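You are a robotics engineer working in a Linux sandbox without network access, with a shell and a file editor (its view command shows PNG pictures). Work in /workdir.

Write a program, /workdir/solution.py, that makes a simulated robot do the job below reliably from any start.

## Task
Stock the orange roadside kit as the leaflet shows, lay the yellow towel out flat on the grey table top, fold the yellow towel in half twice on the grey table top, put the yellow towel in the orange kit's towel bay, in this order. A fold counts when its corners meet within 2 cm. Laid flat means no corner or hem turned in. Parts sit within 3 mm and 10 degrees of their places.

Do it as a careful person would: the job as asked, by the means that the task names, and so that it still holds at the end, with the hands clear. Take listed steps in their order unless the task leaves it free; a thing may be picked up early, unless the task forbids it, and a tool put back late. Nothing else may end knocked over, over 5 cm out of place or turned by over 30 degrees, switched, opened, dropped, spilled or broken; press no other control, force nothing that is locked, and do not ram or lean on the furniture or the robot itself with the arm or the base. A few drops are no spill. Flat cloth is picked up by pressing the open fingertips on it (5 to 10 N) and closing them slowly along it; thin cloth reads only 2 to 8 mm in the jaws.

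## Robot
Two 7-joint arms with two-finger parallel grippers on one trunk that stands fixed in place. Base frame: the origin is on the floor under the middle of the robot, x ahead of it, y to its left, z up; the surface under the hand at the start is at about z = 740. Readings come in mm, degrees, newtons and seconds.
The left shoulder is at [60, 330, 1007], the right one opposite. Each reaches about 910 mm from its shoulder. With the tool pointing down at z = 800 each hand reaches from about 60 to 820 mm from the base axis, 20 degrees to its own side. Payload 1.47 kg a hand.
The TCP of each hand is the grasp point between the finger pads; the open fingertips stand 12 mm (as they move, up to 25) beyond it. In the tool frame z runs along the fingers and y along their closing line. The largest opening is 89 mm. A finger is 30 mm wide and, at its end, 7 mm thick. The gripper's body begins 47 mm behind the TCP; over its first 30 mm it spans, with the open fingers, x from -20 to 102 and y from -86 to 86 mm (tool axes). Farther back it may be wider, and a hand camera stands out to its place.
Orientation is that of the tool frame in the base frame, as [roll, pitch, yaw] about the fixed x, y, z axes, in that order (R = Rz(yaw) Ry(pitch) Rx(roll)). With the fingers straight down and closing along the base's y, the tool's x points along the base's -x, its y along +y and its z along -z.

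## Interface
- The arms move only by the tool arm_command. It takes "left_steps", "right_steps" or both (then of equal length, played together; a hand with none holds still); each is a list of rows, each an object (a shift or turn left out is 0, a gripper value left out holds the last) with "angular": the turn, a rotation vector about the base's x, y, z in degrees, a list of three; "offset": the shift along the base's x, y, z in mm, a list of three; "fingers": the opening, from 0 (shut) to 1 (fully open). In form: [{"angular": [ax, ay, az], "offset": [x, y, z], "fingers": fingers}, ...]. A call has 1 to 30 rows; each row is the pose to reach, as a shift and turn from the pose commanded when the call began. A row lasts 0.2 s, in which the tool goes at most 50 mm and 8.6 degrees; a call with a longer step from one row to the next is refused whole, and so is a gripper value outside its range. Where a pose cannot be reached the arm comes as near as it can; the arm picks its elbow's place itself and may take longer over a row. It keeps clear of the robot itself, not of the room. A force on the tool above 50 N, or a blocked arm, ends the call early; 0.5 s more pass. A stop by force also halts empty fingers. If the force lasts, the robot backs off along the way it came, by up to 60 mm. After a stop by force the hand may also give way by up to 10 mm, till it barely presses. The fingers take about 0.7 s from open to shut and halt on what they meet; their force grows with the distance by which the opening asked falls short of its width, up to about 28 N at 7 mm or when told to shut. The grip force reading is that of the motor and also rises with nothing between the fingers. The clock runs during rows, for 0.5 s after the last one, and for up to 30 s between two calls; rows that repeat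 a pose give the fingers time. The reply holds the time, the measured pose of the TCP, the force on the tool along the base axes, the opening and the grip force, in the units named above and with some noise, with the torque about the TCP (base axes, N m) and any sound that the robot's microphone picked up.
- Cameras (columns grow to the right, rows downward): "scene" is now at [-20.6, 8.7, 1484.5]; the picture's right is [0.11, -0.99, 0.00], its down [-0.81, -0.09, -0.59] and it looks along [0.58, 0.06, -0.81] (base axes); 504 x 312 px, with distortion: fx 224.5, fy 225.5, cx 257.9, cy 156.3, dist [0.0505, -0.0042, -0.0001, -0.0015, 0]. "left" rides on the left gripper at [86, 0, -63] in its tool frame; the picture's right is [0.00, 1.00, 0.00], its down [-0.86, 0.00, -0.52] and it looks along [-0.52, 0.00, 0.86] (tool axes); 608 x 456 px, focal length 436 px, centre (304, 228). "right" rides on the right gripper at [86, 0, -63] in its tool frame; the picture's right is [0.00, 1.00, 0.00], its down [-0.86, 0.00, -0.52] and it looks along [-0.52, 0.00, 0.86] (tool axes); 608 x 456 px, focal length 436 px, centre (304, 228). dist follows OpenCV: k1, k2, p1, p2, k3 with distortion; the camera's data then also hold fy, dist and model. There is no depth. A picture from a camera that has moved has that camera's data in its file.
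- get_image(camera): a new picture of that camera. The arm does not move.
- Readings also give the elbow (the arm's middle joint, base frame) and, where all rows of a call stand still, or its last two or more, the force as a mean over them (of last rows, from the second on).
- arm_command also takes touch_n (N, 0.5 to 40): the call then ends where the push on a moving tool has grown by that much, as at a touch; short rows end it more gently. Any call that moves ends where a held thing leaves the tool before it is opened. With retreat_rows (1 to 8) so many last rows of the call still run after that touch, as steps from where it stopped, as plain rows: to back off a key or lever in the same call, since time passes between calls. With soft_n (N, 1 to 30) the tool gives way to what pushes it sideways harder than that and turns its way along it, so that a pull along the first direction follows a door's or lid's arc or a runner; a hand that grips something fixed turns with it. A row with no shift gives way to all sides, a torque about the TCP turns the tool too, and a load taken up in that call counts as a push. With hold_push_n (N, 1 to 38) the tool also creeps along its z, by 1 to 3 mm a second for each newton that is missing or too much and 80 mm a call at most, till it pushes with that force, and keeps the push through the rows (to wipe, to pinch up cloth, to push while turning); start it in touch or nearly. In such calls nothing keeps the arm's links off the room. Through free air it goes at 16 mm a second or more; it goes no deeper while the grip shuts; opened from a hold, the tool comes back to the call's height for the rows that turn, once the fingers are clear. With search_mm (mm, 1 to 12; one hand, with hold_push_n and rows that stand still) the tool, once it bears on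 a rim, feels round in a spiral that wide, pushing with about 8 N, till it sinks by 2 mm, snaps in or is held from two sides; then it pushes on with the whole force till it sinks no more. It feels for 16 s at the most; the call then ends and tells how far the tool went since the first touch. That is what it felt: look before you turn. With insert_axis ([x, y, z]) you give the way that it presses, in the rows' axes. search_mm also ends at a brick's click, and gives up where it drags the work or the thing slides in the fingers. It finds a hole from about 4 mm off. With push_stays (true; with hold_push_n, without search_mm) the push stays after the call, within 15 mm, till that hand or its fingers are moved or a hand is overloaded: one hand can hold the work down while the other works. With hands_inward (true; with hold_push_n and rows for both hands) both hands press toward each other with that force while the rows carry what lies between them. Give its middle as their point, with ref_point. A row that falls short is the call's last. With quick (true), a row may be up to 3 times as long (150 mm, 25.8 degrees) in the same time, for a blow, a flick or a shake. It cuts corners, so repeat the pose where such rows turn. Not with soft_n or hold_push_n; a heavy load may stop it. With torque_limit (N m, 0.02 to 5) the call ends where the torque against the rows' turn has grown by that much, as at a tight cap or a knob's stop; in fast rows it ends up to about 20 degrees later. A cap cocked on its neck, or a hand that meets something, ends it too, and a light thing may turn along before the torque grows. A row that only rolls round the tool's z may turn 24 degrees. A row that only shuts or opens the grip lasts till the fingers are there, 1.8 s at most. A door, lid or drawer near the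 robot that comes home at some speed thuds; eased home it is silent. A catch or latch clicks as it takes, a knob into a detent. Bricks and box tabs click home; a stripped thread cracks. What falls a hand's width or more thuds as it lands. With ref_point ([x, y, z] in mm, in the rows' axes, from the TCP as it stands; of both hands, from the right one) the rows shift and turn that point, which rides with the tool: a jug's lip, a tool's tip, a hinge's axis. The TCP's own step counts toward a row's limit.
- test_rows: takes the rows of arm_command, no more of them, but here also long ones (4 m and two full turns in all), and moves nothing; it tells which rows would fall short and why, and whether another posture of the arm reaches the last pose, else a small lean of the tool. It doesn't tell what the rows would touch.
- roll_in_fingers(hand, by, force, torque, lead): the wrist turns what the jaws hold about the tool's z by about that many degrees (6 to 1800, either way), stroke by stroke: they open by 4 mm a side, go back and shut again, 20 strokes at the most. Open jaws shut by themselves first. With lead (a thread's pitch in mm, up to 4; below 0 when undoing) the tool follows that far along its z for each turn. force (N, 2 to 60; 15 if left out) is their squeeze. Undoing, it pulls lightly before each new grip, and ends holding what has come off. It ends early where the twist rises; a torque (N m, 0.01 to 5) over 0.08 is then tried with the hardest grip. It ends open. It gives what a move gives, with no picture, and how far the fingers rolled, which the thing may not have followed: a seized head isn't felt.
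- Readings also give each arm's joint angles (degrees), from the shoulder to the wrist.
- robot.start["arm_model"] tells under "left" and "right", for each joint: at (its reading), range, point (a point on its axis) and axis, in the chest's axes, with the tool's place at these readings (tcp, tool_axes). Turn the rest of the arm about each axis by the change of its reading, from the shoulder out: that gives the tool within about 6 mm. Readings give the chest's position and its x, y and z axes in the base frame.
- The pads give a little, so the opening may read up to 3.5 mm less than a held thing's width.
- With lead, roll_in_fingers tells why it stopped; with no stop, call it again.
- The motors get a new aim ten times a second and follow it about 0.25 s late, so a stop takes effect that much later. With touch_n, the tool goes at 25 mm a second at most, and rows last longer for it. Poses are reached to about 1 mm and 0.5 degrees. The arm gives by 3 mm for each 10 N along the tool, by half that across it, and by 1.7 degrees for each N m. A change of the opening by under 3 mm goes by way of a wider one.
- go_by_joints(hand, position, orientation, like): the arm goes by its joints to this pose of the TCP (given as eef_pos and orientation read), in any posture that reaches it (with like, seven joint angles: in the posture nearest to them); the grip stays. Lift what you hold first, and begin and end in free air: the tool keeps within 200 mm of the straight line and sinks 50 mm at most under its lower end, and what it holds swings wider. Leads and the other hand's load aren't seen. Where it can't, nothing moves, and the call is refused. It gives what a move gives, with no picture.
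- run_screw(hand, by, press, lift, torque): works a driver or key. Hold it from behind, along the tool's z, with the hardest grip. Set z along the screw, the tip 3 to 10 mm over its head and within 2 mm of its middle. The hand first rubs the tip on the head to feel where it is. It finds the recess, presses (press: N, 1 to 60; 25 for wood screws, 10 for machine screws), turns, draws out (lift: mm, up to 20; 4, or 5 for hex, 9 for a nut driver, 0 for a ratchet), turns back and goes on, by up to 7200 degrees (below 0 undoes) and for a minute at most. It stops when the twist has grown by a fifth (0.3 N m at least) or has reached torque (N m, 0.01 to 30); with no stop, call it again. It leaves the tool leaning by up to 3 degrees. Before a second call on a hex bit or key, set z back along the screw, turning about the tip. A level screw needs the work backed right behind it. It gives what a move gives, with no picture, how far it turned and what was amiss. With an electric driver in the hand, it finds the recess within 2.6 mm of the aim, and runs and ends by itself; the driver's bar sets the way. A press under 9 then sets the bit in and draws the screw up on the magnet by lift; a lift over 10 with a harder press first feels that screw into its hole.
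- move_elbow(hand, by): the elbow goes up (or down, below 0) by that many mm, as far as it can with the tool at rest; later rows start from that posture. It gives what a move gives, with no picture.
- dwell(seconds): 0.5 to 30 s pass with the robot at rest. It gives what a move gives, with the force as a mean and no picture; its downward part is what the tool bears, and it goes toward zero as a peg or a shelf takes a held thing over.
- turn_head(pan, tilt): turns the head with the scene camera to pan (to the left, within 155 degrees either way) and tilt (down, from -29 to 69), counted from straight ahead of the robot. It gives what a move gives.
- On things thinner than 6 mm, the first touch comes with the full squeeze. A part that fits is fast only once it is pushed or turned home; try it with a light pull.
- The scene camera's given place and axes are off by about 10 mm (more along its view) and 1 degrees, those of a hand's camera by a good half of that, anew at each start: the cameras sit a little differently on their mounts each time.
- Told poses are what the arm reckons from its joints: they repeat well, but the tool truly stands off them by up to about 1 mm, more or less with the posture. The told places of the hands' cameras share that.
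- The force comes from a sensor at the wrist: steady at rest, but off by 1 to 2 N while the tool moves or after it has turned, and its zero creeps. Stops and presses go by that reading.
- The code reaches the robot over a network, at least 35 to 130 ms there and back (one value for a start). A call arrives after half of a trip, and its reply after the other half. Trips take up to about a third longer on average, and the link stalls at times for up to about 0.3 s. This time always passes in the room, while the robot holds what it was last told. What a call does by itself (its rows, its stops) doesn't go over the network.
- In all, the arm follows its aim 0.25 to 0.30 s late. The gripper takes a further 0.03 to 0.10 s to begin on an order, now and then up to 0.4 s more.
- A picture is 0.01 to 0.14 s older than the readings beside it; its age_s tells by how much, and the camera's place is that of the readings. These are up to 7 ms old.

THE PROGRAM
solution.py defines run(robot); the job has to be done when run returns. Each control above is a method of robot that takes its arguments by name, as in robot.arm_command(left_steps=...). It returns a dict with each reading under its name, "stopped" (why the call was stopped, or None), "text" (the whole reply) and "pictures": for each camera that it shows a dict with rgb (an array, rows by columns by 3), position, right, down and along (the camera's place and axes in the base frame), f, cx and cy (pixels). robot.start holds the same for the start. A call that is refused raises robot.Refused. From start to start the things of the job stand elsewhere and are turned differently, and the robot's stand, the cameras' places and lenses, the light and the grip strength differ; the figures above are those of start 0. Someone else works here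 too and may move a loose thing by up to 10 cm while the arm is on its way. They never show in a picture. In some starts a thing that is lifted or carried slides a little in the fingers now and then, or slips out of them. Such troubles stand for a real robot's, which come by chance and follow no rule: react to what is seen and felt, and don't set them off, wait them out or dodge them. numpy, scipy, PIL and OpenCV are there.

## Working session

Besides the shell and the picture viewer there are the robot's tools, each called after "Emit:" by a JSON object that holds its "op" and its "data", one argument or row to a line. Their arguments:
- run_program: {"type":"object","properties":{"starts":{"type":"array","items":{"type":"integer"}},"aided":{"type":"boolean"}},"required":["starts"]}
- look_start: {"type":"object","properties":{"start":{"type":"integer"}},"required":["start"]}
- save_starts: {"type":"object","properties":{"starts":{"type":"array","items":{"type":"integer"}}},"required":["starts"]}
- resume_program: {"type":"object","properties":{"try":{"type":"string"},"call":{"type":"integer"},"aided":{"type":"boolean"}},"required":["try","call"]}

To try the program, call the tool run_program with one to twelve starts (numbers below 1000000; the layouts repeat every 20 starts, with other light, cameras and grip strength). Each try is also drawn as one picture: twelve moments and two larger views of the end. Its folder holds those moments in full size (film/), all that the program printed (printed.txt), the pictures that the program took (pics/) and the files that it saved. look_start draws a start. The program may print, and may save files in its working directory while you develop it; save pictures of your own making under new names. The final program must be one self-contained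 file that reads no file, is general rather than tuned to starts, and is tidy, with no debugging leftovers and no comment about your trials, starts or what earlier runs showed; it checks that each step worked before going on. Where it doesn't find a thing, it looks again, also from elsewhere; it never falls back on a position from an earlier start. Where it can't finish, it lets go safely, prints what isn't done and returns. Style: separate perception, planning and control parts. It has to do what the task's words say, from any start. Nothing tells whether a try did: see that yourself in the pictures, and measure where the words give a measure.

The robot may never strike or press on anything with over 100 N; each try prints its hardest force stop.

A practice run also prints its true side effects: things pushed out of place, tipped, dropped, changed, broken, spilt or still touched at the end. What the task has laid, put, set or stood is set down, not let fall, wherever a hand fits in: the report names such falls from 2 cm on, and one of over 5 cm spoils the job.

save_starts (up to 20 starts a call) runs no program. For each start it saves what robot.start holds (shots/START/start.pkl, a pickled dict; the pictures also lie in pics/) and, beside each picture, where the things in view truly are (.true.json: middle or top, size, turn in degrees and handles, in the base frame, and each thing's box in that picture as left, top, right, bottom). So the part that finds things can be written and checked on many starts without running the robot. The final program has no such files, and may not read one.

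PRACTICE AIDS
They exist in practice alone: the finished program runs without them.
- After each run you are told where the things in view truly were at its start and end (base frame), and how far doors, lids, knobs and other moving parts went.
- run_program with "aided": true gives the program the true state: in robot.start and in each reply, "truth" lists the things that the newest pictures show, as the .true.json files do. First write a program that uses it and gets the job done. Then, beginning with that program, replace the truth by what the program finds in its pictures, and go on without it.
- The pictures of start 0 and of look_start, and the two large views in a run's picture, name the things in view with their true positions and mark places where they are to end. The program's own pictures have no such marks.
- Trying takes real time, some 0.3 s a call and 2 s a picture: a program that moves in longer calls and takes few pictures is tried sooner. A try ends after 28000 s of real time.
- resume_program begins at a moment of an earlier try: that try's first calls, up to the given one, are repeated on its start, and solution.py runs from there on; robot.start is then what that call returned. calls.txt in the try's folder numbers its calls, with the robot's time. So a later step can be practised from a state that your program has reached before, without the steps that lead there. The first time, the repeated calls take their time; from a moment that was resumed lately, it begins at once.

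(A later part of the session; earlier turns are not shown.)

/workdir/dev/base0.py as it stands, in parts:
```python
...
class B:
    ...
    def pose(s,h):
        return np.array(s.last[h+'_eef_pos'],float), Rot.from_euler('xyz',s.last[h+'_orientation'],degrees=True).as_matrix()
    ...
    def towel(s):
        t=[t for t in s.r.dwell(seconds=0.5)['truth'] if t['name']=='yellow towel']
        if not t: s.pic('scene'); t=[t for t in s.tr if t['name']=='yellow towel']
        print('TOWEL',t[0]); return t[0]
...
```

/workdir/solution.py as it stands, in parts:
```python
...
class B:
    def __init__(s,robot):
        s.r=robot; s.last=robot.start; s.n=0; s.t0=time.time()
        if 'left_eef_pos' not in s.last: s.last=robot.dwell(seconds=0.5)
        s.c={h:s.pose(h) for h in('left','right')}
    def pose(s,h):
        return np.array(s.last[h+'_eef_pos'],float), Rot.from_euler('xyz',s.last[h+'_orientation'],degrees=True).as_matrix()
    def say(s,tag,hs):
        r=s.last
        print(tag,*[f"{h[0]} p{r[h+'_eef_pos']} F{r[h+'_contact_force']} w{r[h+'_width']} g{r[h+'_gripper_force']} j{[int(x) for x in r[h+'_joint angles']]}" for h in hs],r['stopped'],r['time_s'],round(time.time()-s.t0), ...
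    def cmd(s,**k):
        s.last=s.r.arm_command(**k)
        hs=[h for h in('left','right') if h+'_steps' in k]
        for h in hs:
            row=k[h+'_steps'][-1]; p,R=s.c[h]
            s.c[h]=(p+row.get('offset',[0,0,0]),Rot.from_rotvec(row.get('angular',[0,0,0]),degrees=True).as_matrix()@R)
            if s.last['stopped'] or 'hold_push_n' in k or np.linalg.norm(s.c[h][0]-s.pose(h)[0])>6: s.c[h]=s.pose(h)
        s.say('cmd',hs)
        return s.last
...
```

View /tmp/m.png

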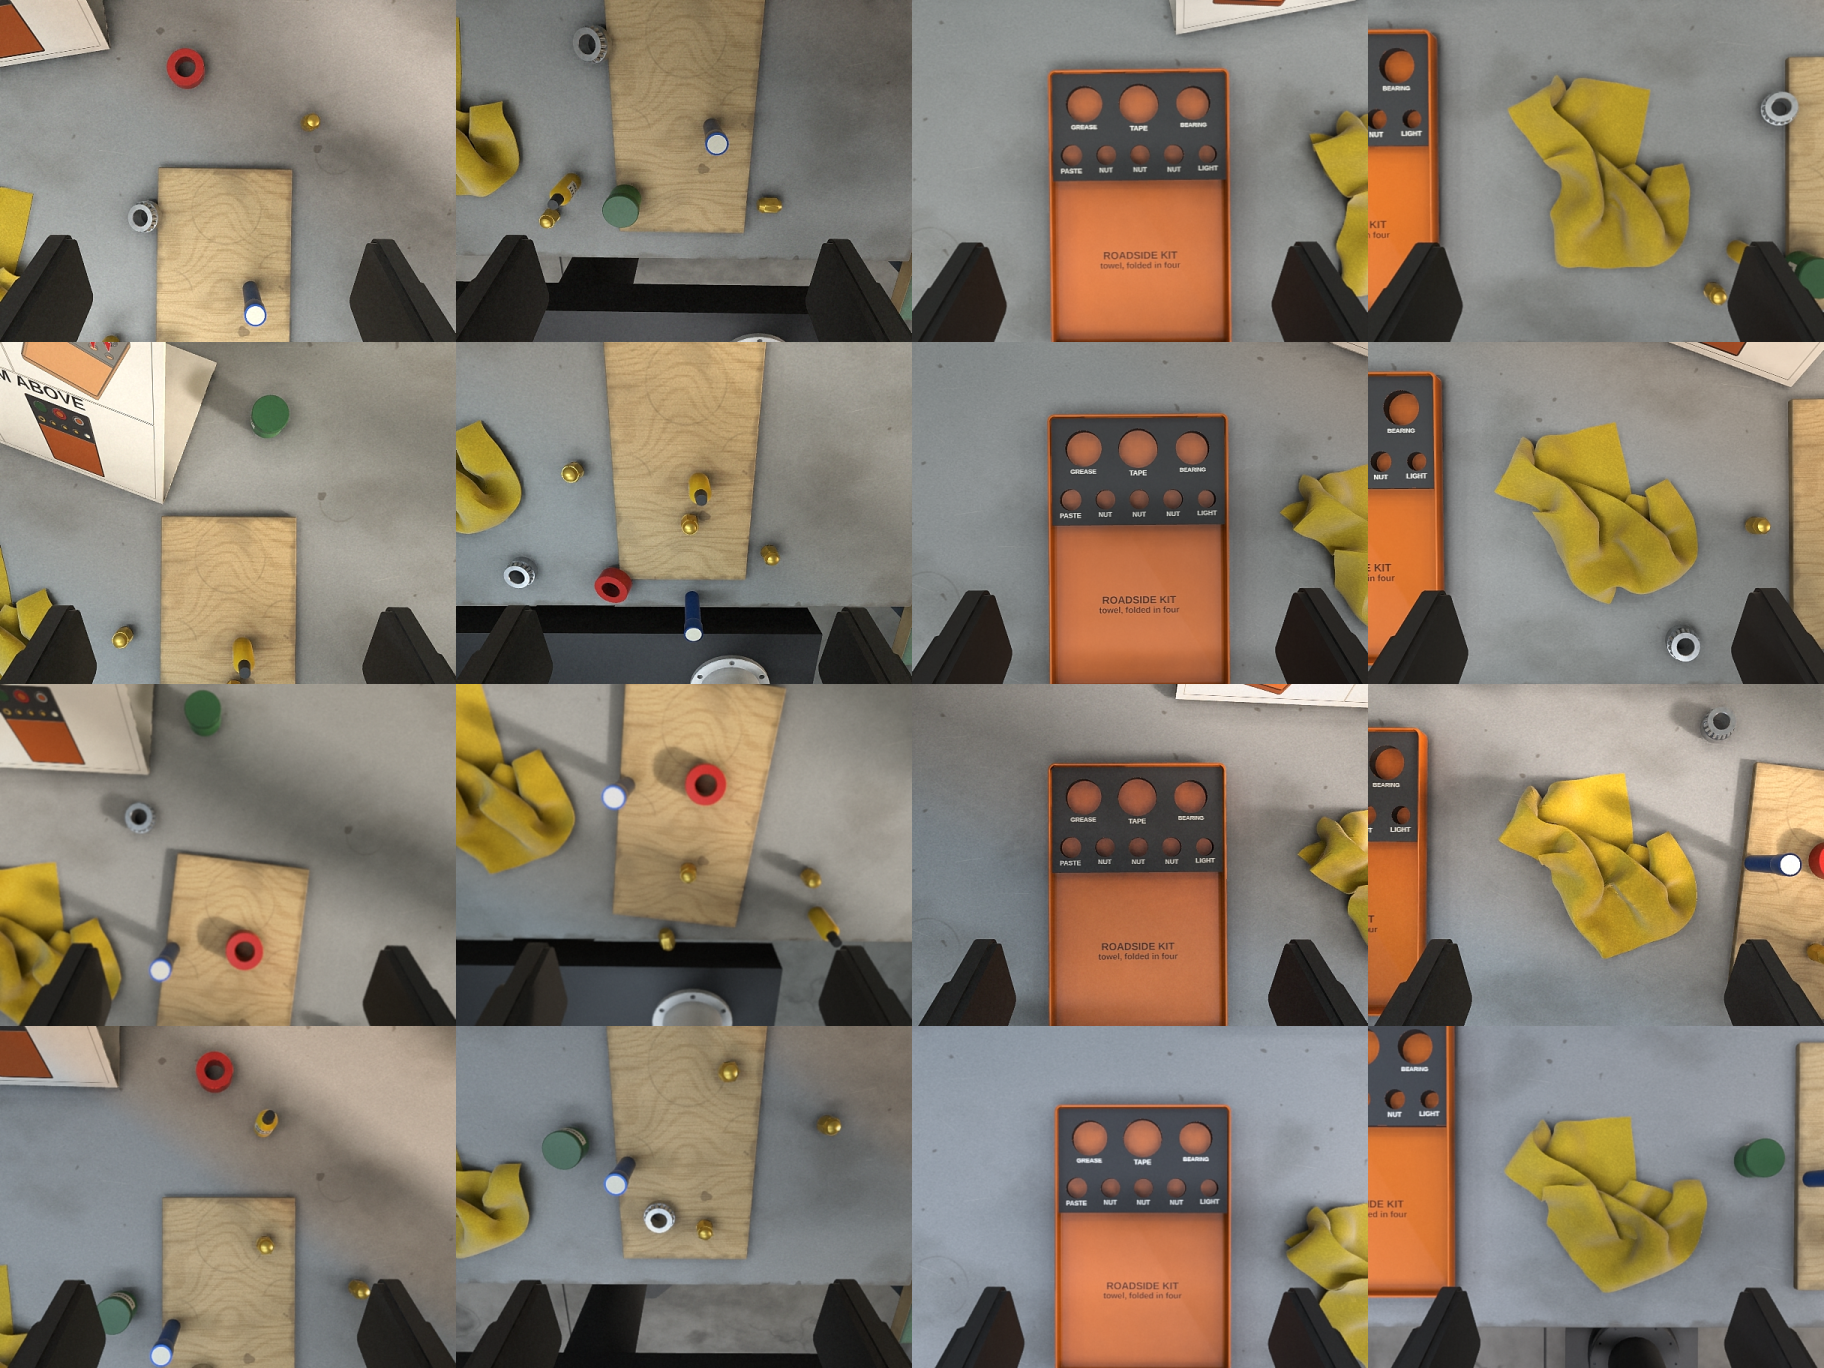

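View /tmp/m2.png

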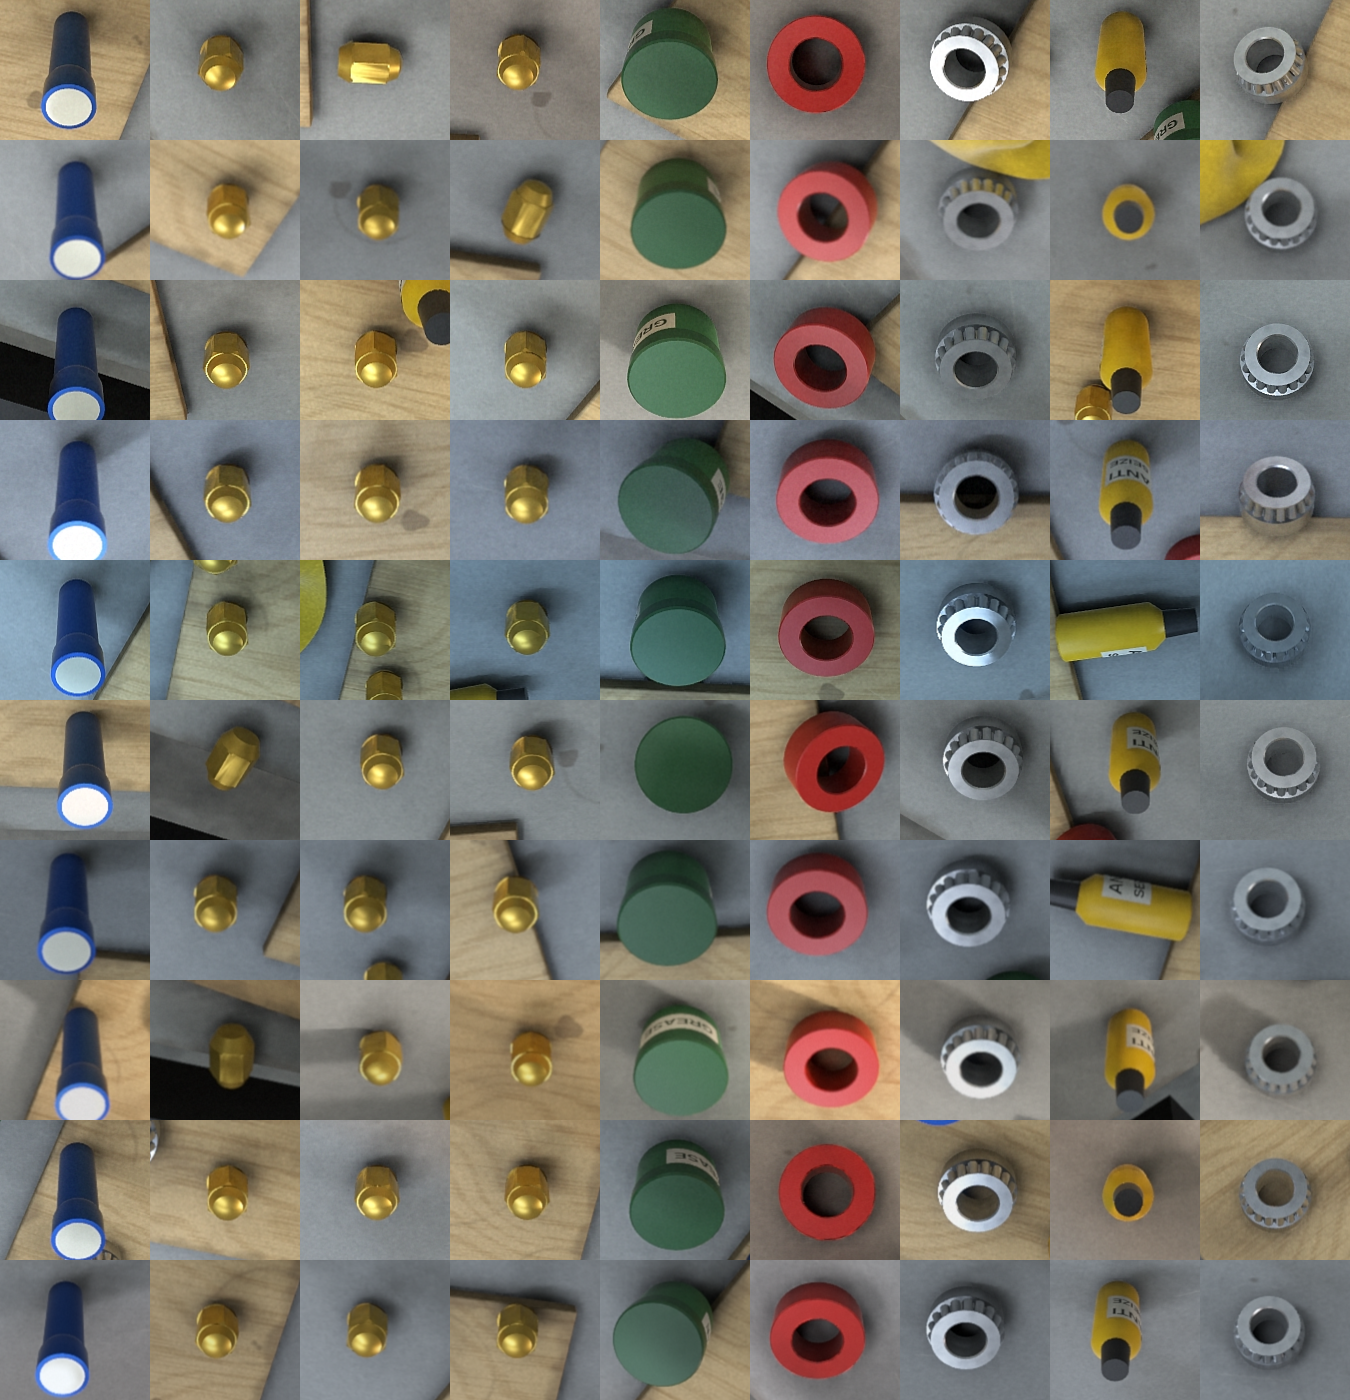

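```bash
cd /workdir; mkdir -p src; cat > src/a_head.py <<'E'
"""Stock the roadside kit, then spread, fold and stow the towel.

The file has four parts: geometry, perception (pictures to poses), planning
(poses to hand poses, no robot calls) and control (robot calls and the job).
Lengths are in mm, angles in degrees, forces in N, all in the base frame.
"""
import itertools
import math
from dataclasses import dataclass, field, replace

import cv2
import numpy as np
from scipy import ndimage, optimize
from scipy.spatial.transform import Rotation

TABLE_Z = 740.0
HANDS = ("left", "right")
UP = np.array([0.0, 0.0, 1.0])


# =============================================================================
# Geometry
# =============================================================================

def norm(v):
    return float(np.linalg.norm(v))


def unit(v):
    v = np.asarray(v, float)
    return v / max(norm(v), 1e-9)


def wrap(angle, period=360.0):
    return (angle + period / 2) % period - period / 2


def heading(v):
    return math.degrees(math.atan2(v[1], v[0]))


def along(angle):
    return np.array([math.cos(math.radians(angle)), math.sin(math.radians(angle))])


def across(v):
    return np.array([-v[1], v[0]])


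def at_height(xy, z):
    return np.array([xy[0], xy[1], z], float)


def angle_between(a, b):
    return math.degrees(math.acos(np.clip(unit(a) @ unit(b), -1, 1)))


def turn(rotvec):
    return Rotation.from_rotvec(np.array(rotvec, float), degrees=True).as_matrix()


def rotvec_of(matrix):
    return Rotation.from_matrix(matrix).as_rotvec(degrees=True)


def turn_onto(a, b):
    """The shortest rotation that takes direction a to direction b."""
    axis = np.cross(a, b)
    if norm(axis) < 1e-9:
        axis = np.cross(a, [1.0, 0.3, 0.1])
    return turn(unit(axis) * angle_between(a, b))


def rectangle(centre, yaw, length, width):
    u = along(yaw)
    return np.array([centre + u * i * length / 2 + across(u) * j * width / 2
                     for i, j in ((-1, -1), (1, -1), (1, 1), (-1, 1))])


def outside_by(polygon, xy):
    """Distance from a polygon's outline, negative inside."""
    return -cv2.pointPolygonTest(np.float32(polygon), (float(xy[0]), float(xy[1])), True)


@dataclass(frozen=True)
class Pose:
    p: np.ndarray
    R: np.ndarray

    def shifted(self, offset):
        return Pose(self.p + offset, self.R)

    def raised(self, z):
        return Pose(at_height(self.p, z), self.R)

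    def apply(self, points):
        return np.asarray(points, float) @ self.R.T + self.p

    def local(self, points):
        return (np.asarray(points, float) - self.p) @ self.R


def tool_axes(yaw, tilt=0.0):
    """Fingers down with the camera on the side `yaw`; `tilt` swings the fingers to that side."""
    return turn([0, 0, yaw]) @ turn([0, -tilt, 0]) @ np.diag([1.0, -1.0, -1.0])


def tool_yaw(R):
    return math.degrees(math.atan2(R[0, 1], -R[1, 1]))


E
cat > src/b_camera.py <<'E'
# =============================================================================
# Perception: cameras
# =============================================================================

class Lens:
    """The error of a camera's mount: a shift and a turn in its own axes."""

    def __init__(self, error=(0.0,) * 6):
        self.error = np.array(error, float)


class View:
    """A picture with the corrected pose of its camera."""

    def __init__(self, picture, lens, on_hand=True):
        self.rgb = np.ascontiguousarray(picture["rgb"], np.uint8)
        self.told = Pose(np.array(picture["position"], float), Rotation.from_matrix(
            np.column_stack([picture[k] for k in ("right", "down", "along")])).as_matrix())
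        self.focal = np.array([picture["f"], picture.get("fy", picture["f"])], float)
        self.centre = np.array([picture["cx"], picture["cy"]], float)
        self.radial = np.array(picture.get("dist", (0.0, 0.0)), float)[:2]
        self.clear = self._not_fingers() if on_hand else np.ones(self.rgb.shape[:2], bool)
        self.correct(lens.error)

    def correct(self, error):
        self.pose = Pose(self.told.apply(error[:3]), self.told.R @ turn(error[3:]))

    def _not_fingers(self):
        """Everything but the dark open fingers in the picture's lower corners."""
        rows, cols = self.rgb.shape[:2]
        dark = cv2.GaussianBlur(self.rgb, (0, 0), 1.5).max(axis=2) < 75
        dark[:int(0.62 * rows)] = False
        dark[:, int(0.3 * cols):int(0.7 * cols)] = False
        labels, _ = ndimage.label(dark)
        fingers = np.isin(labels, np.setdiff1d(labels[-1], 0))
        return cv2.dilate(np.uint8(fingers), np.ones((11, 11), np.uint8)) == 0

    def _bulge(self, xy):
        r2 = np.minimum((xy ** 2).sum(axis=-1, keepdims=True), 4.0)
        return 1 + self.radial[0] * r2 + self.radial[1] * r2 ** 2

    def project(self, points):
        local = self.pose.local(points)
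        xy = local[..., :2] / np.maximum(local[..., 2:], 1.0)
        return xy * self._bulge(xy) * self.focal + self.centre

    def rays(self, pixels):
        bent = (np.asarray(pixels, float) - self.centre) / self.focal
        xy = bent
        for _ in range(5 if self.radial.any() else 0):
            xy = bent / self._bulge(xy)
        rays = np.concatenate([xy, np.ones_like(xy[..., :1])], axis=-1) @ self.pose.R.T
        return rays / np.linalg.norm(rays, axis=-1, keepdims=True)

    def on_plane(self, pixels, z):
        rays = self.rays(pixels)
        return self.pose.p + rays * (z - self.pose.p[2]) / np.minimum(rays[..., 2:], -0.02)

    def shows(self, points, margin=4):
        u, v = np.rint(np.moveaxis(self.project(points), -1, 0)).astype(int)
        rows, cols = self.clear.shape
        inside = (u >= margin) & (u < cols - margin) & (v >= margin) & (v < rows - margin)
        return inside & self.clear[np.clip(v, 0, rows - 1), np.clip(u, 0, cols - 1)]

    def mm_per_pixel(self, point):
        return float(self.pose.local(point)[2] / self.focal[0])


class Plan:
    """A level grid onto which pictures are resampled; columns run along x, rows along y."""

    def __init__(self, centre, half, z, step=1.0):
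        self.origin = np.array(centre[:2], float) - half
        self.step, self.z = step, z
        ticks = np.arange(0, 2 * half, step)
        x, y = np.meshgrid(ticks + self.origin[0], ticks + self.origin[1])
        self.points = np.dstack([x, y, np.full_like(x, z)])

    def sample(self, view, image):
        return cv2.remap(image, np.float32(view.project(self.points)), None, cv2.INTER_LINEAR)

    def seen(self, view):
        return view.shows(self.points, 2)

    def to_world(self, cells):
        return np.asarray(cells, float) * self.step + self.origin

    def to_cells(self, xy):
        return (np.asarray(xy, float)[..., :2] - self.origin) / self.step

    def polygon(self, outline):
        mask = np.zeros(self.points.shape[:2], np.uint8)
        return cv2.fillPoly(mask, [np.int32(np.rint(self.to_cells(outline)))], 1) > 0


def peak_offset(before, peak, after):
    """Where a parabola through three samples has its top, from the middle one."""
    return 0.5 * (before - after) / np.minimum(before - 2 * peak + after, -1e-9)


def track_marks(views, centre, z, reach):
    """Pixels of marks on a level surface in each view: marks x views x 2, NaN where unseen."""
    plan, half = Plan(centre, 300, z, 0.8), 12
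    images, usable = [], []
    for view in views:
        image = np.log(plan.sample(view, np.float32(view.rgb)) + 20)
        images.append(cv2.GaussianBlur(image, (0, 0), 1.3) - cv2.GaussianBlur(image, (0, 0), 7))
        usable.append(cv2.erode(np.uint8(plan.seen(view)), np.ones((41, 41), np.uint8)))
    span = half + int(reach / plan.step)
    shared = np.zeros_like(usable[0])
    shared[span:-span, span:-span] = (sum(usable) >= 3)[span:-span, span:-span]
    tracks = []
    for source, source_usable in zip(images, usable):
        marks = cv2.goodFeaturesToTrack(source[..., 0].copy(), 60, 0.002, 14, mask=shared & source_usable, blockSize=9)
        for u, v in ([] if marks is None else np.int32(marks[:, 0]).tolist()):
            patch = source[v - half:v + half + 1, u - half:u + half + 1]
            track = np.full((len(views), 2), np.nan)
            for k, view in enumerate(views):
                score = cv2.matchTemplate(images[k][v - span:v + span + 1, u - span:u + span + 1], patch,
                                          cv2.TM_CCOEFF_NORMED)
                j, i = np.unravel_index(score.argmax(), score.shape)
                if usable[k][v, u] and score[j, i] > 0.8 and 0 < min(i, j) and max(i, j) < len(score) - 1:
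                    cell = (u + i + half - span + peak_offset(*score[j, i - 1:i + 2]),
                            v + j + half - span + peak_offset(*score[j - 1:j + 2, i]))
                    track[k] = view.project(at_height(plan.to_world(cell), z))
            if np.isfinite(track[:, 0]).sum() >= 3:
                tracks.append(track)
                cv2.circle(shared, (u, v), 10, 0, -1)
    return np.array(tracks).reshape(-1, len(views), 2)


def triangulate(views, tracks):
    """The points that the tracks show, and their pixel errors in each view."""
    seen = np.isfinite(tracks[..., 0])
    pixels = np.nan_to_num(tracks)
    normal, right_side = 0.0, 0.0
    for k, view in enumerate(views):
        rays = view.rays(pixels[:, k])
        off_ray = (np.eye(3) - rays[:, :, None] * rays[:, None, :]) * seen[:, k, None, None]
        normal, right_side = normal + off_ray, right_side + off_ray @ view.pose.p
    points = np.linalg.solve(normal + 1e-9 * np.eye(3), right_side[..., None])[..., 0]
    errors = np.stack([view.project(points) for view in views], axis=1) - pixels
    return points, errors * seen[..., None]


E
cat > /tmp/t.py <<'E'
exec(open('src/a_head.py').read()+open('src/b_camera.py').read())
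import pickle,time
np.set_printoptions(precision=2,suppress=True,linewidth=200)
def calib(views,centre,z,extra=False):
    e=np.zeros(8 if extra else 6)
    def setv(e):
        for v in views:
            v.correct(e[:6])
            if extra: v.focal=np.array([436.1+e[6]]*2); v.radial=np.array([e[7]*0.01,0])
    for reach in (26,8):
        tr=track_marks(views,centre,z,reach)
        for sc in (1.5,0.4):
            def res(e):
                setv(e); return np.r_[triangulate(views,tr)[1].ravel(),e[:3]/20,e[3:]/2]
            r=optimize.least_squares(res,e,loss='cauchy',f_scale=sc); e=r.x; setv(e)
    P,E=triangulate(views,tr); g=np.abs(E).max(axis=(1,2))<0.8
    sd=np.sqrt(np.diag(np.linalg.inv(r.jac.T@r.jac)))*0.3
    return e,len(tr),g.sum(),np.median(np.abs(E[E!=0])),np.percentile(P[g,2],[5,15,30,50,70,90]),sd[:3]
for s in [3,5,7,10,11,12,13,15,17,18]:
    D=pickle.load(open(f'runs/004_start{s}/data.pkl','rb')); T={t['name']:t for t in D[0]['truth']}
    for tag,c,z in(('tray',np.array(T['orange kit tray']['centre'])+[100,0,0],752),('survey',np.array(T['spares board']['centre'])+[80,0,0],746)):
        V=[View(d['pic'],Lens()) for d in D if d['tag']==tag]
        t=time.time(); print(s,tag[:4],*[np.round(x,2) for x in calib(V,c,z)],round(time.time()-t,1))
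        if s in(3,5): print('    extra',*[np.round(x,2) for x in calib(V,c,z,True)])
E
python3 /tmp/t.py
```

```text
3 tray [ 1.11  2.29  3.68 -0.24 -0.06 -0.05] 134 65 0.31 [744.45 747.04 754.19 755.07 755.34 755.72] [0.23 0.11 0.31] 2.7
    extra [ 1.28  1.54  4.61 -0.42 -0.11  0.12 -5.58 -0.02] 139 70 0.32 [744.4  747.23 754.1  755.27 755.64 756.13] [0.21 0.18 0.42]
3 surv [ 2.02  2.92  1.6   0.03  0.14 -0.82] 169 155 0.09 [742.34 744.13 745.3  745.69 746.09 753.12] [0.25 0.26 0.12] 2.8
    extra [ 1.97  2.98  1.56  0.04  0.15 -0.82 -0.05  0.1 ] 167 154 0.09 [742.58 744.05 745.3  745.7  746.07 753.04] [0.28 0.29 0.53]
5 tray [ 3.77 -3.61  0.3  -0.24  0.12  0.73] 128 71 0.26 [744.09 745.42 749.39 754.56 754.9  755.82] [0.22 0.11 0.3 ] 2.7
    extra [ 3.62 -3.8  -0.15 -0.27  0.16  0.65 -0.73  0.74] 127 64 0.27 [743.91 746.2  753.26 754.73 754.89 755.38] [0.23 0.17 0.42]
5 surv [-3.64  1.62  0.42  0.43  0.18  0.08] 179 151 0.12 [745.47 746.64 747.46 747.79 748.17 751.07] [0.3  0.28 0.13] 2.8
    extra [-3.8   1.57  0.25  0.42  0.2   0.08  0.21  0.04] 180 152 0.12 [745.5  746.64 747.42 747.75 748.09 751.03] [0.32 0.29 0.57]
7 tray [-1.65 -0.09  3.75 -0.23  0.35  0.41] 109 68 0.22 [740.57 743.99 747.23 754.36 754.84 755.36] [0.21 0.11 0.31] 2.6
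7 surv [-0.25 -3.7   3.74  0.01  0.03 -0.35] 187 166 0.09 [745.54 749.28 749.75 750.11 750.38 750.86] [0.22 0.24 0.12] 2.8
10 tray [ 1.23  1.43 -3.53 -0.74 -0.3  -0.89] 123 72 0.24 [739.65 743.49 746.13 753.48 754.16 754.54] [0.17 0.11 0.31] 2.7
10 surv [-1.16 -1.8  11.98  0.18  0.23 -0.22] 197 162 0.12 [741.92 747.4  747.84 748.39 748.84 759.14] [0.21 0.2  0.12] 2.7
11 tray [ -8.77   7.78 -11.09  -0.05   0.25   0.1 ] 112 69 0.21 [740.04 740.76 744.82 754.27 754.97 755.46] [0.18 0.12 0.32] 2.7
11 surv [-0.85  1.16 -1.46  0.09  0.28  0.3 ] 191 145 0.14 [746.82 748.17 748.79 749.3  754.64 765.37] [0.25 0.21 0.13] 2.7
12 tray [  6.28  -1.85 -10.16   0.11   0.14   0.28] 110 64 0.25 [744.1  744.27 747.63 754.58 754.97 755.64] [0.27 0.13 0.36] 2.7
12 surv [-2.52  5.3   1.19  0.14 -0.39 -0.29] 193 166 0.1 [745.99 748.49 749.19 749.51 749.97 759.34] [0.25 0.24 0.11] 2.7
13 tray [ 0.79 -7.15  2.46 -0.57  0.4  -0.92] 128 66 0.28 [744.08 745.8  747.59 754.81 755.16 755.58] [0.25 0.11 0.29] 2.7
13 surv [3.25 3.51 6.13 0.4  0.2  0.12] 186 164 0.1 [744.45 746.74 747.43 748.01 748.42 755.77] [0.23 0.25 0.11] 2.9
15 tray [-1.77 -2.94 -1.34  0.28  0.7  -0.15] 118 60 0.25 [744.16 744.24 748.77 754.82 755.05 755.76] [0.23 0.12 0.3 ] 2.8
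15 surv [-3.42 -3.29 -2.42  0.42  0.13 -0.62] 179 136 0.15 [740.96 744.57 746.7  747.43 748.44 758.15] [0.23 0.23 0.13] 2.8
17 tray [-2.44 -8.57 -1.38 -0.43  0.06 -0.82] 118 64 0.26 [736.63 742.12 749.39 751.64 751.97 752.43] [0.24 0.13 0.33] 2.7
17 surv [-0.84 -3.13 -0.52 -0.2   0.09  0.13] 164 136 0.1 [743.11 743.87 744.84 745.22 745.53 764.02] [0.25 0.27 0.13] 2.7
18 tray [ 0.79  0.35 -0.09  0.36  0.29 -0.21] 132 72 0.26 [743.42 743.75 747.78 753.87 754.33 754.93] [0.21 0.11 0.32] 2.7
18 surv [ 4.46  0.89 -5.59  0.57  0.08 -0.4 ] 192 180 0.12 [744.17 747.2  747.99 748.39 748.69 758.84] [0.22 0.25 0.11] 2.7
```

```bash
cd /workdir; cat >> src/b_camera.py <<'E'
def calibrate(lens, views, centre, z):
    """Fit the mount error so that the views agree on a textured surface at height z."""
    def misfit(error):
        for view in views:
            view.correct(error)
        points, errors = triangulate(views, tracks)
        return np.r_[errors.ravel(), 0.4 * (points[:, 2] - z), error[:3] / 20, error[3:] / 2]

    error = lens.error
    for reach, scales in ((28, (3.0, 1.0)), (8, (1.0, 0.5))):
        tracks = track_marks(views, centre, z, reach)
        if len(tracks) < 12:
            return False
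        for scale in scales:
            error = optimize.least_squares(misfit, error, loss="cauchy", f_scale=scale).x
        misfit(error)
    points, errors = triangulate(views, tracks)
    agreeing = (np.abs(errors).max(axis=(1, 2)) < 1.5) & (np.abs(points[:, 2] - z) < 2)
    if agreeing.sum() < 12:
        return False
    lens.error = error
    return True


E
python3 - <<'E'
s=open('/workdir/src/b_camera.py').read()
s=s.replace('''        self.correct(lens.error)

''','''        self.correct(lens.error)
        self.light, self.red, self.yellow = self._colours()

''',1)
s=s.replace('''    def _bulge(''','''    def _colours(self):
        """Log brightness, log(R/G) and log(G/B), the last two counted from the prevailing grey."""
        r, g, b = np.moveaxis(np.log(cv2.GaussianBlur(np.float32(self.rgb), (0, 0), 0.7) + 8), -1, 0)
        red, yellow = r - g, g - b
        grey = self.clear & (g > 4) & (np.abs(red + 0.05) < 0.35) & (np.abs(yellow + 0.08) < 0.22)
        if grey.any():
            red, yellow = red - np.median(red[grey]), yellow - np.median(yellow[grey])
        return (r + g + b) / 3, red, yellow

    def _bulge(''',1)
open('/workdir/src/b_camera.py','w').write(s)
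E
cat > /tmp/t.py <<'E'
exec(open('src/a_head.py').read()+open('src/b_camera.py').read())
import pickle,time
np.set_printoptions(precision=2,suppress=True,linewidth=200)
cal={}; C={}
for s in [3,5,7,10,11,12,13,15,17,18]:
    D=pickle.load(open(f'runs/004_start{s}/data.pkl','rb')); T={t['name']:t for t in D[0]['truth']}
    L={'scene':Lens()}
    for h,tag,c,z in(('left','tray',np.array(T['orange kit tray']['centre'])+[100,0,0],755),('right','survey',np.array(T['spares board']['centre'])+[80,0,0],749)):
        V=[View(d['pic'],Lens()) for d in D if d['tag']==tag]; L[h]=Lens()
        print(s,h,calibrate(L[h],V,c,z),L[h].error,end=' '); cal[s,h]=L[h].error
    print()
    for d in D[:11]:
        v=View(d['pic'],L[d['hand']],d['hand']!='scene')
        for t in D[0]['truth']:
            n=t['name'].split()[-1]; c=np.array(t.get('centre',t.get('top')))
            if n in('leaflet','top','tray','bearing'): continue
            if d['hand']=='scene':
                if n not in('bay','board','towel'): continue
            r={'bay':70,'board':70,'towel':40,'pot':12,'roll':17,'nut':6}.get(n,5)
            a=np.linspace(0,6.28,30); P=c+r*np.c_[np.cos(a),np.sin(a),0*a]+([0,0,9] if n=='roll' else [0,0,-15] if n in('bottle','penlight') and not t['tilt'] else 0)
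            if not v.shows(P).all(): continue
            u,w=np.rint(v.project(P)).astype(int).T
            C.setdefault(n+('_scene' if d['hand']=='scene' else ''),[]).append((np.median(v.red[w,u]),np.median(v.yellow[w,u])))
pickle.dump(cal,open('dev/cal004.pkl','wb'))
for n,c in C.items():
    c=np.array(c); print(n,'red',np.percentile(c[:,0],[0,10,50,90,100]),'yel',np.percentile(c[:,1],[0,10,50,90,100]))
E
python3 /tmp/t.py
```

```text
3 left True [ 1.48  2.3   3.81 -0.24 -0.15  0.18] 3 right True [ 2.09  2.86  0.74 -0.03  0.19 -0.85] 
5 left True [ 3.28 -3.56  0.28 -0.23  0.23  0.52] 5 right True [-3.69  1.34  0.17  0.36  0.21  0.07] 
7 left True [-1.86 -0.21  3.63 -0.26  0.4   0.28] 7 right True [-0.63 -3.65  4.05  0.04  0.06 -0.33] 
10 left True [ 1.26  1.39 -3.61 -0.75 -0.3  -0.95] 10 right True [-1.32 -1.71 11.85  0.19  0.27 -0.23] 
11 left True [ -8.68   7.85 -11.17  -0.04   0.22   0.14] 11 right True [-1.33  1.46 -1.39  0.13  0.34  0.3 ] 
12 left True [  6.6   -2.02 -10.92   0.07   0.07   0.44] 12 right True [-2.61  5.38  1.26  0.16 -0.38 -0.3 ] 
13 left True [ 0.95 -7.21  2.51 -0.58  0.36 -0.85] 13 right True [2.91 3.32 5.91 0.36 0.27 0.12] 
15 left True [-2.   -3.07 -1.43  0.26  0.74 -0.3 ] 15 right True [-3.77 -3.32 -2.72  0.39  0.21 -0.63] 
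17 left False [0. 0. 0. 0. 0. 0.] 17 right True [-0.55 -3.25 -1.38 -0.28  0.12  0.09] 
18 left True [ 0.72  0.33 -0.12  0.35  0.3  -0.3 ] 18 right True [ 3.9   0.69 -5.7   0.53  0.17 -0.38] 
towel_scene red [0.13 0.14 0.16 0.16 0.17] yel [0.86 0.86 0.97 0.98 1.01]
bay_scene red [0.58 0.6  0.63 0.63 0.64] yel [0.74 0.74 0.78 0.82 0.84]
board_scene red [0.14 0.14 0.15 0.18 0.18] yel [0.26 0.26 0.27 0.31 0.31]
bay red [0.47 0.52 0.55 0.55 0.55] yel [0.38 0.44 0.45 0.48 0.48]
roll red [0.74 0.87 1.13 1.22 1.23] yel [-0.06 -0.01  0.05  0.09  0.12]
nut red [0.1  0.17 0.22 0.25 0.3 ] yel [0.62 0.71 0.79 0.85 1.01]
penlight red [-0.64 -0.53 -0.31  0.01  0.06] yel [-0.61 -0.6  -0.39 -0.02  0.05]
pot red [-0.5  -0.46 -0.36 -0.25 -0.23] yel [0.04 0.14 0.28 0.35 0.37]
bottle red [0.05 0.15 0.22 0.24 0.27] yel [0.14 0.89 1.27 1.39 1.46]
board red [0.08 0.13 0.15 0.15 0.17] yel [0.2  0.25 0.26 0.27 0.27]
towel red [0.15 0.17 0.17 0.18 0.18] yel [0.94 0.96 1.02 1.07 1.08]
```

```bash
cd /workdir; sed -i 's/(np.abs(points\[:, 2\] - z) < 2)/(np.abs(points[:, 2] - z) < 5)/' src/b_camera.py
cat > src/g_rig.py <<'E'
# =============================================================================
# Control: the robot
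# =============================================================================

class Trouble(Exception):
    """A step did not work; the message says which."""


class Rig:
    """The robot's controls in terms of poses, with the last readings."""

    def __init__(self, robot):
        self.robot = robot
        self.reading = robot.start
        self.aim = {hand: self.pose(hand) for hand in HANDS}
        self.lens = {camera: Lens() for camera in HANDS + ("scene",)}
        self.roll_sign = {}
        for hand in HANDS:
            model = robot.start["arm_model"][hand]
            self.roll_sign[hand] = -np.sign(np.dot(model["axis"][6], self.aim[hand].R[:, 2]))

    def pose(self, hand):
        axes = Rotation.from_euler("xyz", self.reading[hand + "_orientation"], degrees=True)
        return Pose(np.array(self.reading[hand + "_eef_pos"], float), axes.as_matrix())

    def width(self, hand):
        return self.reading[hand + "_width"]

    def force(self, hand):
        return np.array(self.reading[hand + "_contact_force"], float)

    def joints(self, hand):
        return np.array(self.reading[hand + "_joint angles"], float)

    def picture(self, camera):
        reply = self.robot.get_image(camera=camera)
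        return View(reply["pictures"][camera], self.lens[camera], camera in HANDS)

    def rows(self, hand, path):
        aim = self.aim[hand]
        return [{"offset": (pose.p - aim.p).tolist(), "angular": rotvec_of(pose.R @ aim.R.T).tolist()}
                for pose in path]

    def play(self, paths, openings=None, **options):
        """Run pose lists of equal length, with one opening (mm) a row; gives the reason of a stop."""
        for first in range(0, len(next(iter(paths.values()))), 30):
            chunks = {hand: path[first:first + 30] for hand, path in paths.items()}
            steps = {hand + "_steps": self.rows(hand, chunk) for hand, chunk in chunks.items()}
            for rows in steps.values():
                for row, opening in zip(rows, [] if openings is None else openings[first:]):
                    row["fingers"] = float(np.clip(opening / FULL_OPENING, 0, 1))
            self.reading = self.robot.arm_command(**steps, **options)
            stopped = self.reading["stopped"]
            for hand, chunk in chunks.items():
                as_asked = not stopped and "hold_push_n" not in options and self.is_at(hand, chunk[-1])
                self.aim[hand] = chunk[-1] if as_asked else self.pose(hand)
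            if stopped:
                return stopped
        return None

    def is_at(self, hand, pose, within=6.0):
        now = self.pose(hand)
        return norm(now.p - pose.p) < within and norm(rotvec_of(now.R @ pose.R.T)) < within / 2

    def _yaw_change(self, hand, start, goal, roll):
        """The way round that keeps the last joint near its middle, and that joint's angle after it."""
        swing = wrap(azimuth(hand, goal.p) - azimuth(hand, start.p))
        change = wrap(tool_yaw(goal.R) - tool_yaw(start.R))
        if abs(roll + change - swing) > 195:
            change -= 360 * np.sign(roll + change - swing)
        return change, roll + change - swing

    def glide(self, goals, speed=45.0, spin=8.0, opening=None, rest=0, **options):
        """Move on straight legs through each hand's pose or poses, at mm and degrees a row."""
        legs = {hand: goal if isinstance(goal, list) else [goal] for hand, goal in goals.items()}
        paths = {hand: [] for hand in goals}
        rolls = {hand: self.roll_sign[hand] * self.joints(hand)[6] for hand in goals}
        for ends in zip(*legs.values()):
            moves, count = {}, 1
            for hand, end in zip(legs, ends):
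                start = paths[hand][-1] if paths[hand] else self.aim[hand]
                yaw, rolls[hand] = self._yaw_change(hand, start, end, rolls[hand])
                lean = rotvec_of(turn([0, 0, -yaw]) @ end.R @ start.R.T)
                moves[hand] = start, end.p - start.p, yaw, lean
                count = max(count, math.ceil(max(norm(end.p - start.p) / speed, norm(lean + UP * yaw) / spin)))
            for hand, (start, shift, yaw, lean) in moves.items():
                paths[hand] += [Pose(start.p + shift * t, turn(UP * yaw * t) @ turn(lean * t) @ start.R)
                                for t in np.arange(1, count + 1) / count]
        paths = {hand: path + path[-1:] * rest for hand, path in paths.items()}
        if speed > 49 or spin > 8.4:
            options["quick"] = True
        count = len(next(iter(paths.values())))
        return self.play(paths, None if opening is None else [opening] * count, **options)

    def shift(self, hand, offset, **options):
        return self.glide({hand: self.aim[hand].shifted(offset)}, **options)

    def fingers(self, hands, openings, **options):
        return self.play({hand: [self.aim[hand]] * len(openings) for hand in hands}, list(openings), **options)

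    def rest(self, seconds=0.5):
        self.reading = self.robot.dwell(seconds=seconds)

    def repose(self, hand, pose):
        """Go by the joints to a pose, with the elbow up and the wrist mid-range; tells if that was possible."""
        angles = Rotation.from_matrix(pose.R).as_euler("xyz", degrees=True)
        try:
            self.reading = self.robot.go_by_joints(hand=hand, position=pose.p.tolist(),
                                                   orientation=angles.tolist(), like=EASY_POSTURE)
        except self.robot.Refused:
            return False
        self.aim[hand] = pose if self.is_at(hand, pose) else self.pose(hand)
        return True


E
cat > src/d_towelsee.py <<'E'
# =============================================================================
# Perception: the towel
# =============================================================================

CLOTH_Z = TABLE_Z + 2


@dataclass
class Corner:
    """A corner of an outline: its tip, the directions of its edges and how far they run straight."""
    tip: np.ndarray
    edges: np.ndarray
    runs: np.ndarray
    bluntness: float

    @property
    def angle(self):
        return angle_between(*self.edges)

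    @property
    def inward(self):
        return unit(self.edges.sum(axis=0))


def towel_mask(view):
    yellow = (view.yellow > 0.52) & (view.red > -0.05) & (view.red < 0.36) & view.clear
    yellow = cv2.morphologyEx(np.uint8(yellow), cv2.MORPH_CLOSE, np.ones((5, 5), np.uint8))
    return ndimage.binary_fill_holes(yellow)


def resample(outline, step=2.0):
    closed = np.vstack([outline, outline[:1]])
    run = np.r_[0, np.cumsum(np.linalg.norm(np.diff(closed, axis=0), axis=1))]
    ticks = np.arange(0, run[-1], step)
    return np.column_stack([np.interp(ticks, run, closed[:, k]) for k in (0, 1)])


def towel_outline(view, z=CLOTH_Z):
    contours, _ = cv2.findContours(np.uint8(towel_mask(view)), cv2.RETR_EXTERNAL, cv2.CHAIN_APPROX_NONE)
    if not contours:
        return None
    pixels = ndimage.gaussian_filter1d(np.float64(max(contours, key=cv2.contourArea)[:, 0]), 1.0, axis=0, mode="wrap")
    return resample(view.on_plane(pixels, z)[:, :2])


def fit_line(points):
    """A point on the line through the points, and its direction from first to last."""
    middle = points.mean(axis=0)
    direction = np.linalg.svd(points - middle, full_matrices=False)[2][0]
    return middle, direction * np.sign(direction @ (points[-1] - points[0]) + 1e-9)


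def crossing(line, other):
    (p, u), (q, v) = line, other
    return p + u * ((q - p) @ across(v)) / (u @ across(v) + 1e-9)


def outline_corners(outline):
    """The convex corners of an outline that is sampled every 2 mm."""
    count = len(outline)
    back, ahead = np.roll(outline, 9, axis=0) - outline, np.roll(outline, -9, axis=0) - outline
    sharpness = (back * ahead).sum(axis=1) / (np.linalg.norm(back, axis=1) * np.linalg.norm(ahead, axis=1) + 1e-9)
    corners = []
    for i in np.flatnonzero((sharpness == ndimage.maximum_filter1d(sharpness, 15, mode="wrap")) & (sharpness > -0.75)):
        if outside_by(outline, outline[i] + (back[i] + ahead[i]) / 2) > 0:
            continue
        sides = [outline[(i + way * np.arange(3, min(170, count // 2))) % count] for way in (-1, 1)]
        lines = [fit_line(side[:12]) for side in sides]
        runs = []
        for side in sides:
            length = 6
            while length < len(side):
                chord = across(unit(side[length] - side[0]))
                if np.abs((side[:length] - side[0]) @ chord).max() > 1.2 + 0.05 * length:
                    break
                length += 1
            runs.append(2.0 * (length + 2))
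        tip = crossing(*lines)
        bluntness = norm(tip - outline[i])
        corners.append(Corner(tip if bluntness < 4 else outline[i], np.array([line[1] for line in lines]),
                              np.array(runs), bluntness))
    return corners


E
cat > dev/tmpconst.py <<'E'
FULL_OPENING=89.0
EASY_POSTURE=[0,-20,0,125,0,75,0]
SHOULDER={'left':np.array([60,330,1007.]),'right':np.array([60,-330,1007.])}
def azimuth(hand,p): return heading(np.asarray(p)[:2]-SHOULDER[hand][:2])
def viewing(pt,psi,tilt,dist):
    R=tool_axes(psi,tilt); al=R@np.array([-.517,0,.856])
    return Pose(np.array(pt,float)-al*dist-R@np.array([86,0,-63.]),R)
E
cat > dev/spy.py <<'E'
import time as _time, pickle as _pickle, builtins as _bi
np.set_printoptions(precision=1,suppress=True,linewidth=200)
_LOG=open('log.txt','w')
def print(*a): _bi.print(*a,file=_LOG,flush=True)
class Spy:
    "logs every robot call to log.txt; hides truth from the program"
    def __init__(s,robot):
        s.r=robot; s.start=dict(robot.start); s.Refused=robot.Refused; s.n=0; s.t0=_time.time(); s.truth=robot.start.get('truth'); s.last=s.start
        if 'left_eef_pos' not in s.start: s.start=dict(s.dwell(seconds=0.5))
        if 'arm_model' not in s.start:
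            s.start['arm_model']={h:{'axis':[(Rotation.from_euler('xyz',s.start[h+'_orientation'],degrees=True).as_matrix()[:,2]*g).tolist()]*7} for h,g in(('left',-1),('right',1))}
    def thing(s,name): return next((t for t in s.truth or [] if t['name'].endswith(name)),None)
    def __getattr__(s,name):
        def call(**k):
            s.n+=1
            try: r=getattr(s.r,name)(**k)
            except s.Refused as e: print('  #',s.n,name,'REFUSED',e); raise
            s.truth=r.get('truth',s.truth)
            hs=[h for h in HANDS if h+'_steps' in k or k.get('hand')==h or name=='dwell']
            if 'time_s' in r:
                s.last=r
                ex={a:v for a,v in r.items() if not a.startswith(('left_','right_','left j','right j','chest','head','truth','pict','text','time','stopped'))}
                print('  #',s.n,name[:3],r['time_s'],int(_time.time()-s.t0),*[f"{h[0]} p{r[h+'_eef_pos']} F{r[h+'_contact_force']} w{r[h+'_width']} j{[int(x) for x in r[h+'_joint angles']]}".replace(', ',',') for h in hs],*[f'{a}={v}' for a,v in k.items() if a in('touch_n','hold_push_n','search_mm','soft_n')],(r['stopped'] or '')[:110],ex or '')
            else: print('  #',s.n,name,k.get('camera',r['text'][:150]))
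            return r
        return call
def save(name,img): cv2.imwrite(name+'.png',np.ascontiguousarray(img[...,::-1]))
E
cat > dev/exp.py <<'E'
def pinch(rig,goals,op,force=6,n=6):
    "goals hand->(xy,yaw)"
    rig.glide({h:Pose(at_height(xy,830),tool_axes(y)) for h,(xy,y) in goals.items()},speed=70,spin=16,opening=op)
    rig.glide({h:rig.aim[h].raised(769) for h in goals},speed=30)
    rig.fingers(goals,[op]*4+list(np.linspace(op,0,n+1)[1:]),hold_push_n=force)
def near(hand,xy,yaw,period=180,pref=None):
    pref=azimuth(hand,xy) if pref is None else pref
    return pref+wrap(yaw-pref,period)
def setup(robot):
    S=Spy(robot); rig=Rig(S)
    tray=np.array(S.thing('tray')['centre']); 
    for h,g in(('left',1),('right',-1)): rig.repose(h,Pose(np.array([420,380*g,1050.]),tool_axes(0)))
    rig.picture('scene'); bo=np.array(S.thing('board')['centre']); f=tray+[100,0,5]
    V={h:[] for h in HANDS}
    for yaw,tilt,d in((0,31,330),(-60,5,260),(0,55,260),(70,5,260)):
        rig.glide({'left':viewing(f,yaw+20,tilt,d),'right':viewing(bo,-yaw-20,tilt,d)},speed=70,spin=16,rest=2)
        for h in HANDS: V[h].append(rig.picture(h))
    print(calibrate(rig.lens['left'],V['left'],f,755),calibrate(rig.lens['right'],V['right'],bo,749),[rig.lens[h].error for h in HANDS])
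    _pickle.dump({h:[dict(rgb=v.rgb,position=v.told.p,right=v.told.R[:,0],down=v.told.R[:,1],along=v.told.R[:,2],f=v.focal[0],cx=304,cy=228) for v in V[h]] for h in HANDS},open('cal.pkl','wb'))
    return S,rig,np.array([tray[0]-20,tray[1]-320])
CNT=[0]
def look(S,rig,h,c,yaw=0,tilt=31,d=430):
    rig.glide({h:viewing(at_height(c,740),yaw,tilt,d)},speed=70,spin=16,opening=89,rest=1); v=rig.picture(h); o=towel_outline(v); cs=outline_corners(o)
    plan=Plan(c,250,742,1.25); im=plan.sample(v,v.rgb)
    for k in cs:
        p=tuple(np.int32(plan.to_cells(k.tip)).tolist()); cv2.circle(im,p,3,(255,0,0),1); print('corner',k.tip,round(k.angle),k.runs,round(k.bluntness,1))
    t=S.thing('towel'); print('TOWEL',t['own_corners'],t['lies_open'],t['top_z'])
    im=np.ascontiguousarray(im.transpose(1,0,2)[::-1,::-1])
    for i,k in enumerate(t['own_corners']):
        q=399-plan.to_cells(v.on_plane(v.project(k),742))[::-1]; cv2.putText(im,str(i),(int(q[0])-3,int(q[1])+4),0,0.4,(0,0,255),1)
    CNT[0]+=1; save(f'v{CNT[0]:02d}',im); return cs,np.array(t['own_corners'])
def snap(rig,h):
    CNT[0]+=1; v=rig.picture(h); save(f'v{CNT[0]:02d}',v.rgb[56:,104:504] if h!='scene' else cv2.resize(v.rgb[0:240,135:375],(400,400)))
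def nearest(cs,p): return min(cs,key=lambda k:norm(k.tip-p[:2]))
E
cat > dev/e1.py <<'E'
def run(robot):
    S,rig,W=setup(robot)
    var=int(round(S.start['left_eef_pos'][1]))%3; op,ins=[(40,15),(36,26),(30,12)][var]; print('VAR',var)
    rig.glide({'left':Pose(np.array([420,420,1050.]),tool_axes(0))},speed=70,spin=16)
    cs,T=look(S,rig,'right',W)
    rig.glide({'right':Pose(np.array([420,W[1]-400,1050.]),tool_axes(0))},speed=70,spin=16)
    k=nearest(cs,T[1]); p=k.tip+k.inward*ins
    pinch(rig,{'left':(p,near('left',p,heading(k.inward),pref=60))},op); snap(rig,'left')
    rig.shift('left',[0,0,50],speed=20); snap(rig,'left')
    R=tool_axes(0)
    rig.glide({'left':[rig.aim['left'].raised(1000),Pose(at_height(W+[0,-130],1200),R)]},speed=40,rest=3); snap(rig,'scene')
    print('TOWEL',S.thing('towel')['own_corners'])
    rig.glide({'left':[Pose(at_height(W+[0,-130],1160),R),Pose(at_height(W+[0,230],800),R)]},speed=25)
    cs,T=look(S,rig,'right',W,-90,10)
    k=nearest(cs,T[3]); j=int(np.argmax(k.runs)); e=k.edges[j]; n=across(e)*np.sign(across(e)@k.inward)
    p=k.tip+e*55+n*10
    pinch(rig,{'right':(p,near('right',p,heading(e),pref=-30))},32); snap(rig,'right')
    rig.glide({'left':Pose(at_height(W+[-120,150],1020),tool_axes(0)),'right':Pose(at_height(W+[-120,-150],1020),tool_axes(0))},speed=30)
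    rig.glide({'left':rig.aim['left'].shifted([0,45,0]),'right':rig.aim['right'].shifted([0,-45,0])},speed=4,touch_n=2.5); snap(rig,'scene')
    print('TOWEL',S.thing('towel')['own_corners'])
    rig.glide({h:[rig.aim[h].shifted([0,-g*3,-30]),rig.aim[h].shifted([215,-g*3,-245])] for h,g in(('left',1),('right',-1))},speed=25)
    rig.fingers(['right'],[35]); rig.shift('right',[0,-30,150])
    cs,T=look(S,rig,'right',W,-90,10)
E
cat > dev/mkexp.sh <<'E'
cat src/a_head.py dev/tmpconst.py src/b_camera.py src/d_towelsee.py src/g_rig.py dev/spy.py dev/exp.py $1 > solution.py; python3 -c "import ast;ast.parse(open('solution.py').read())"
E
sh dev/mkexp.sh dev/e1.py
```

```text
(no output)
```

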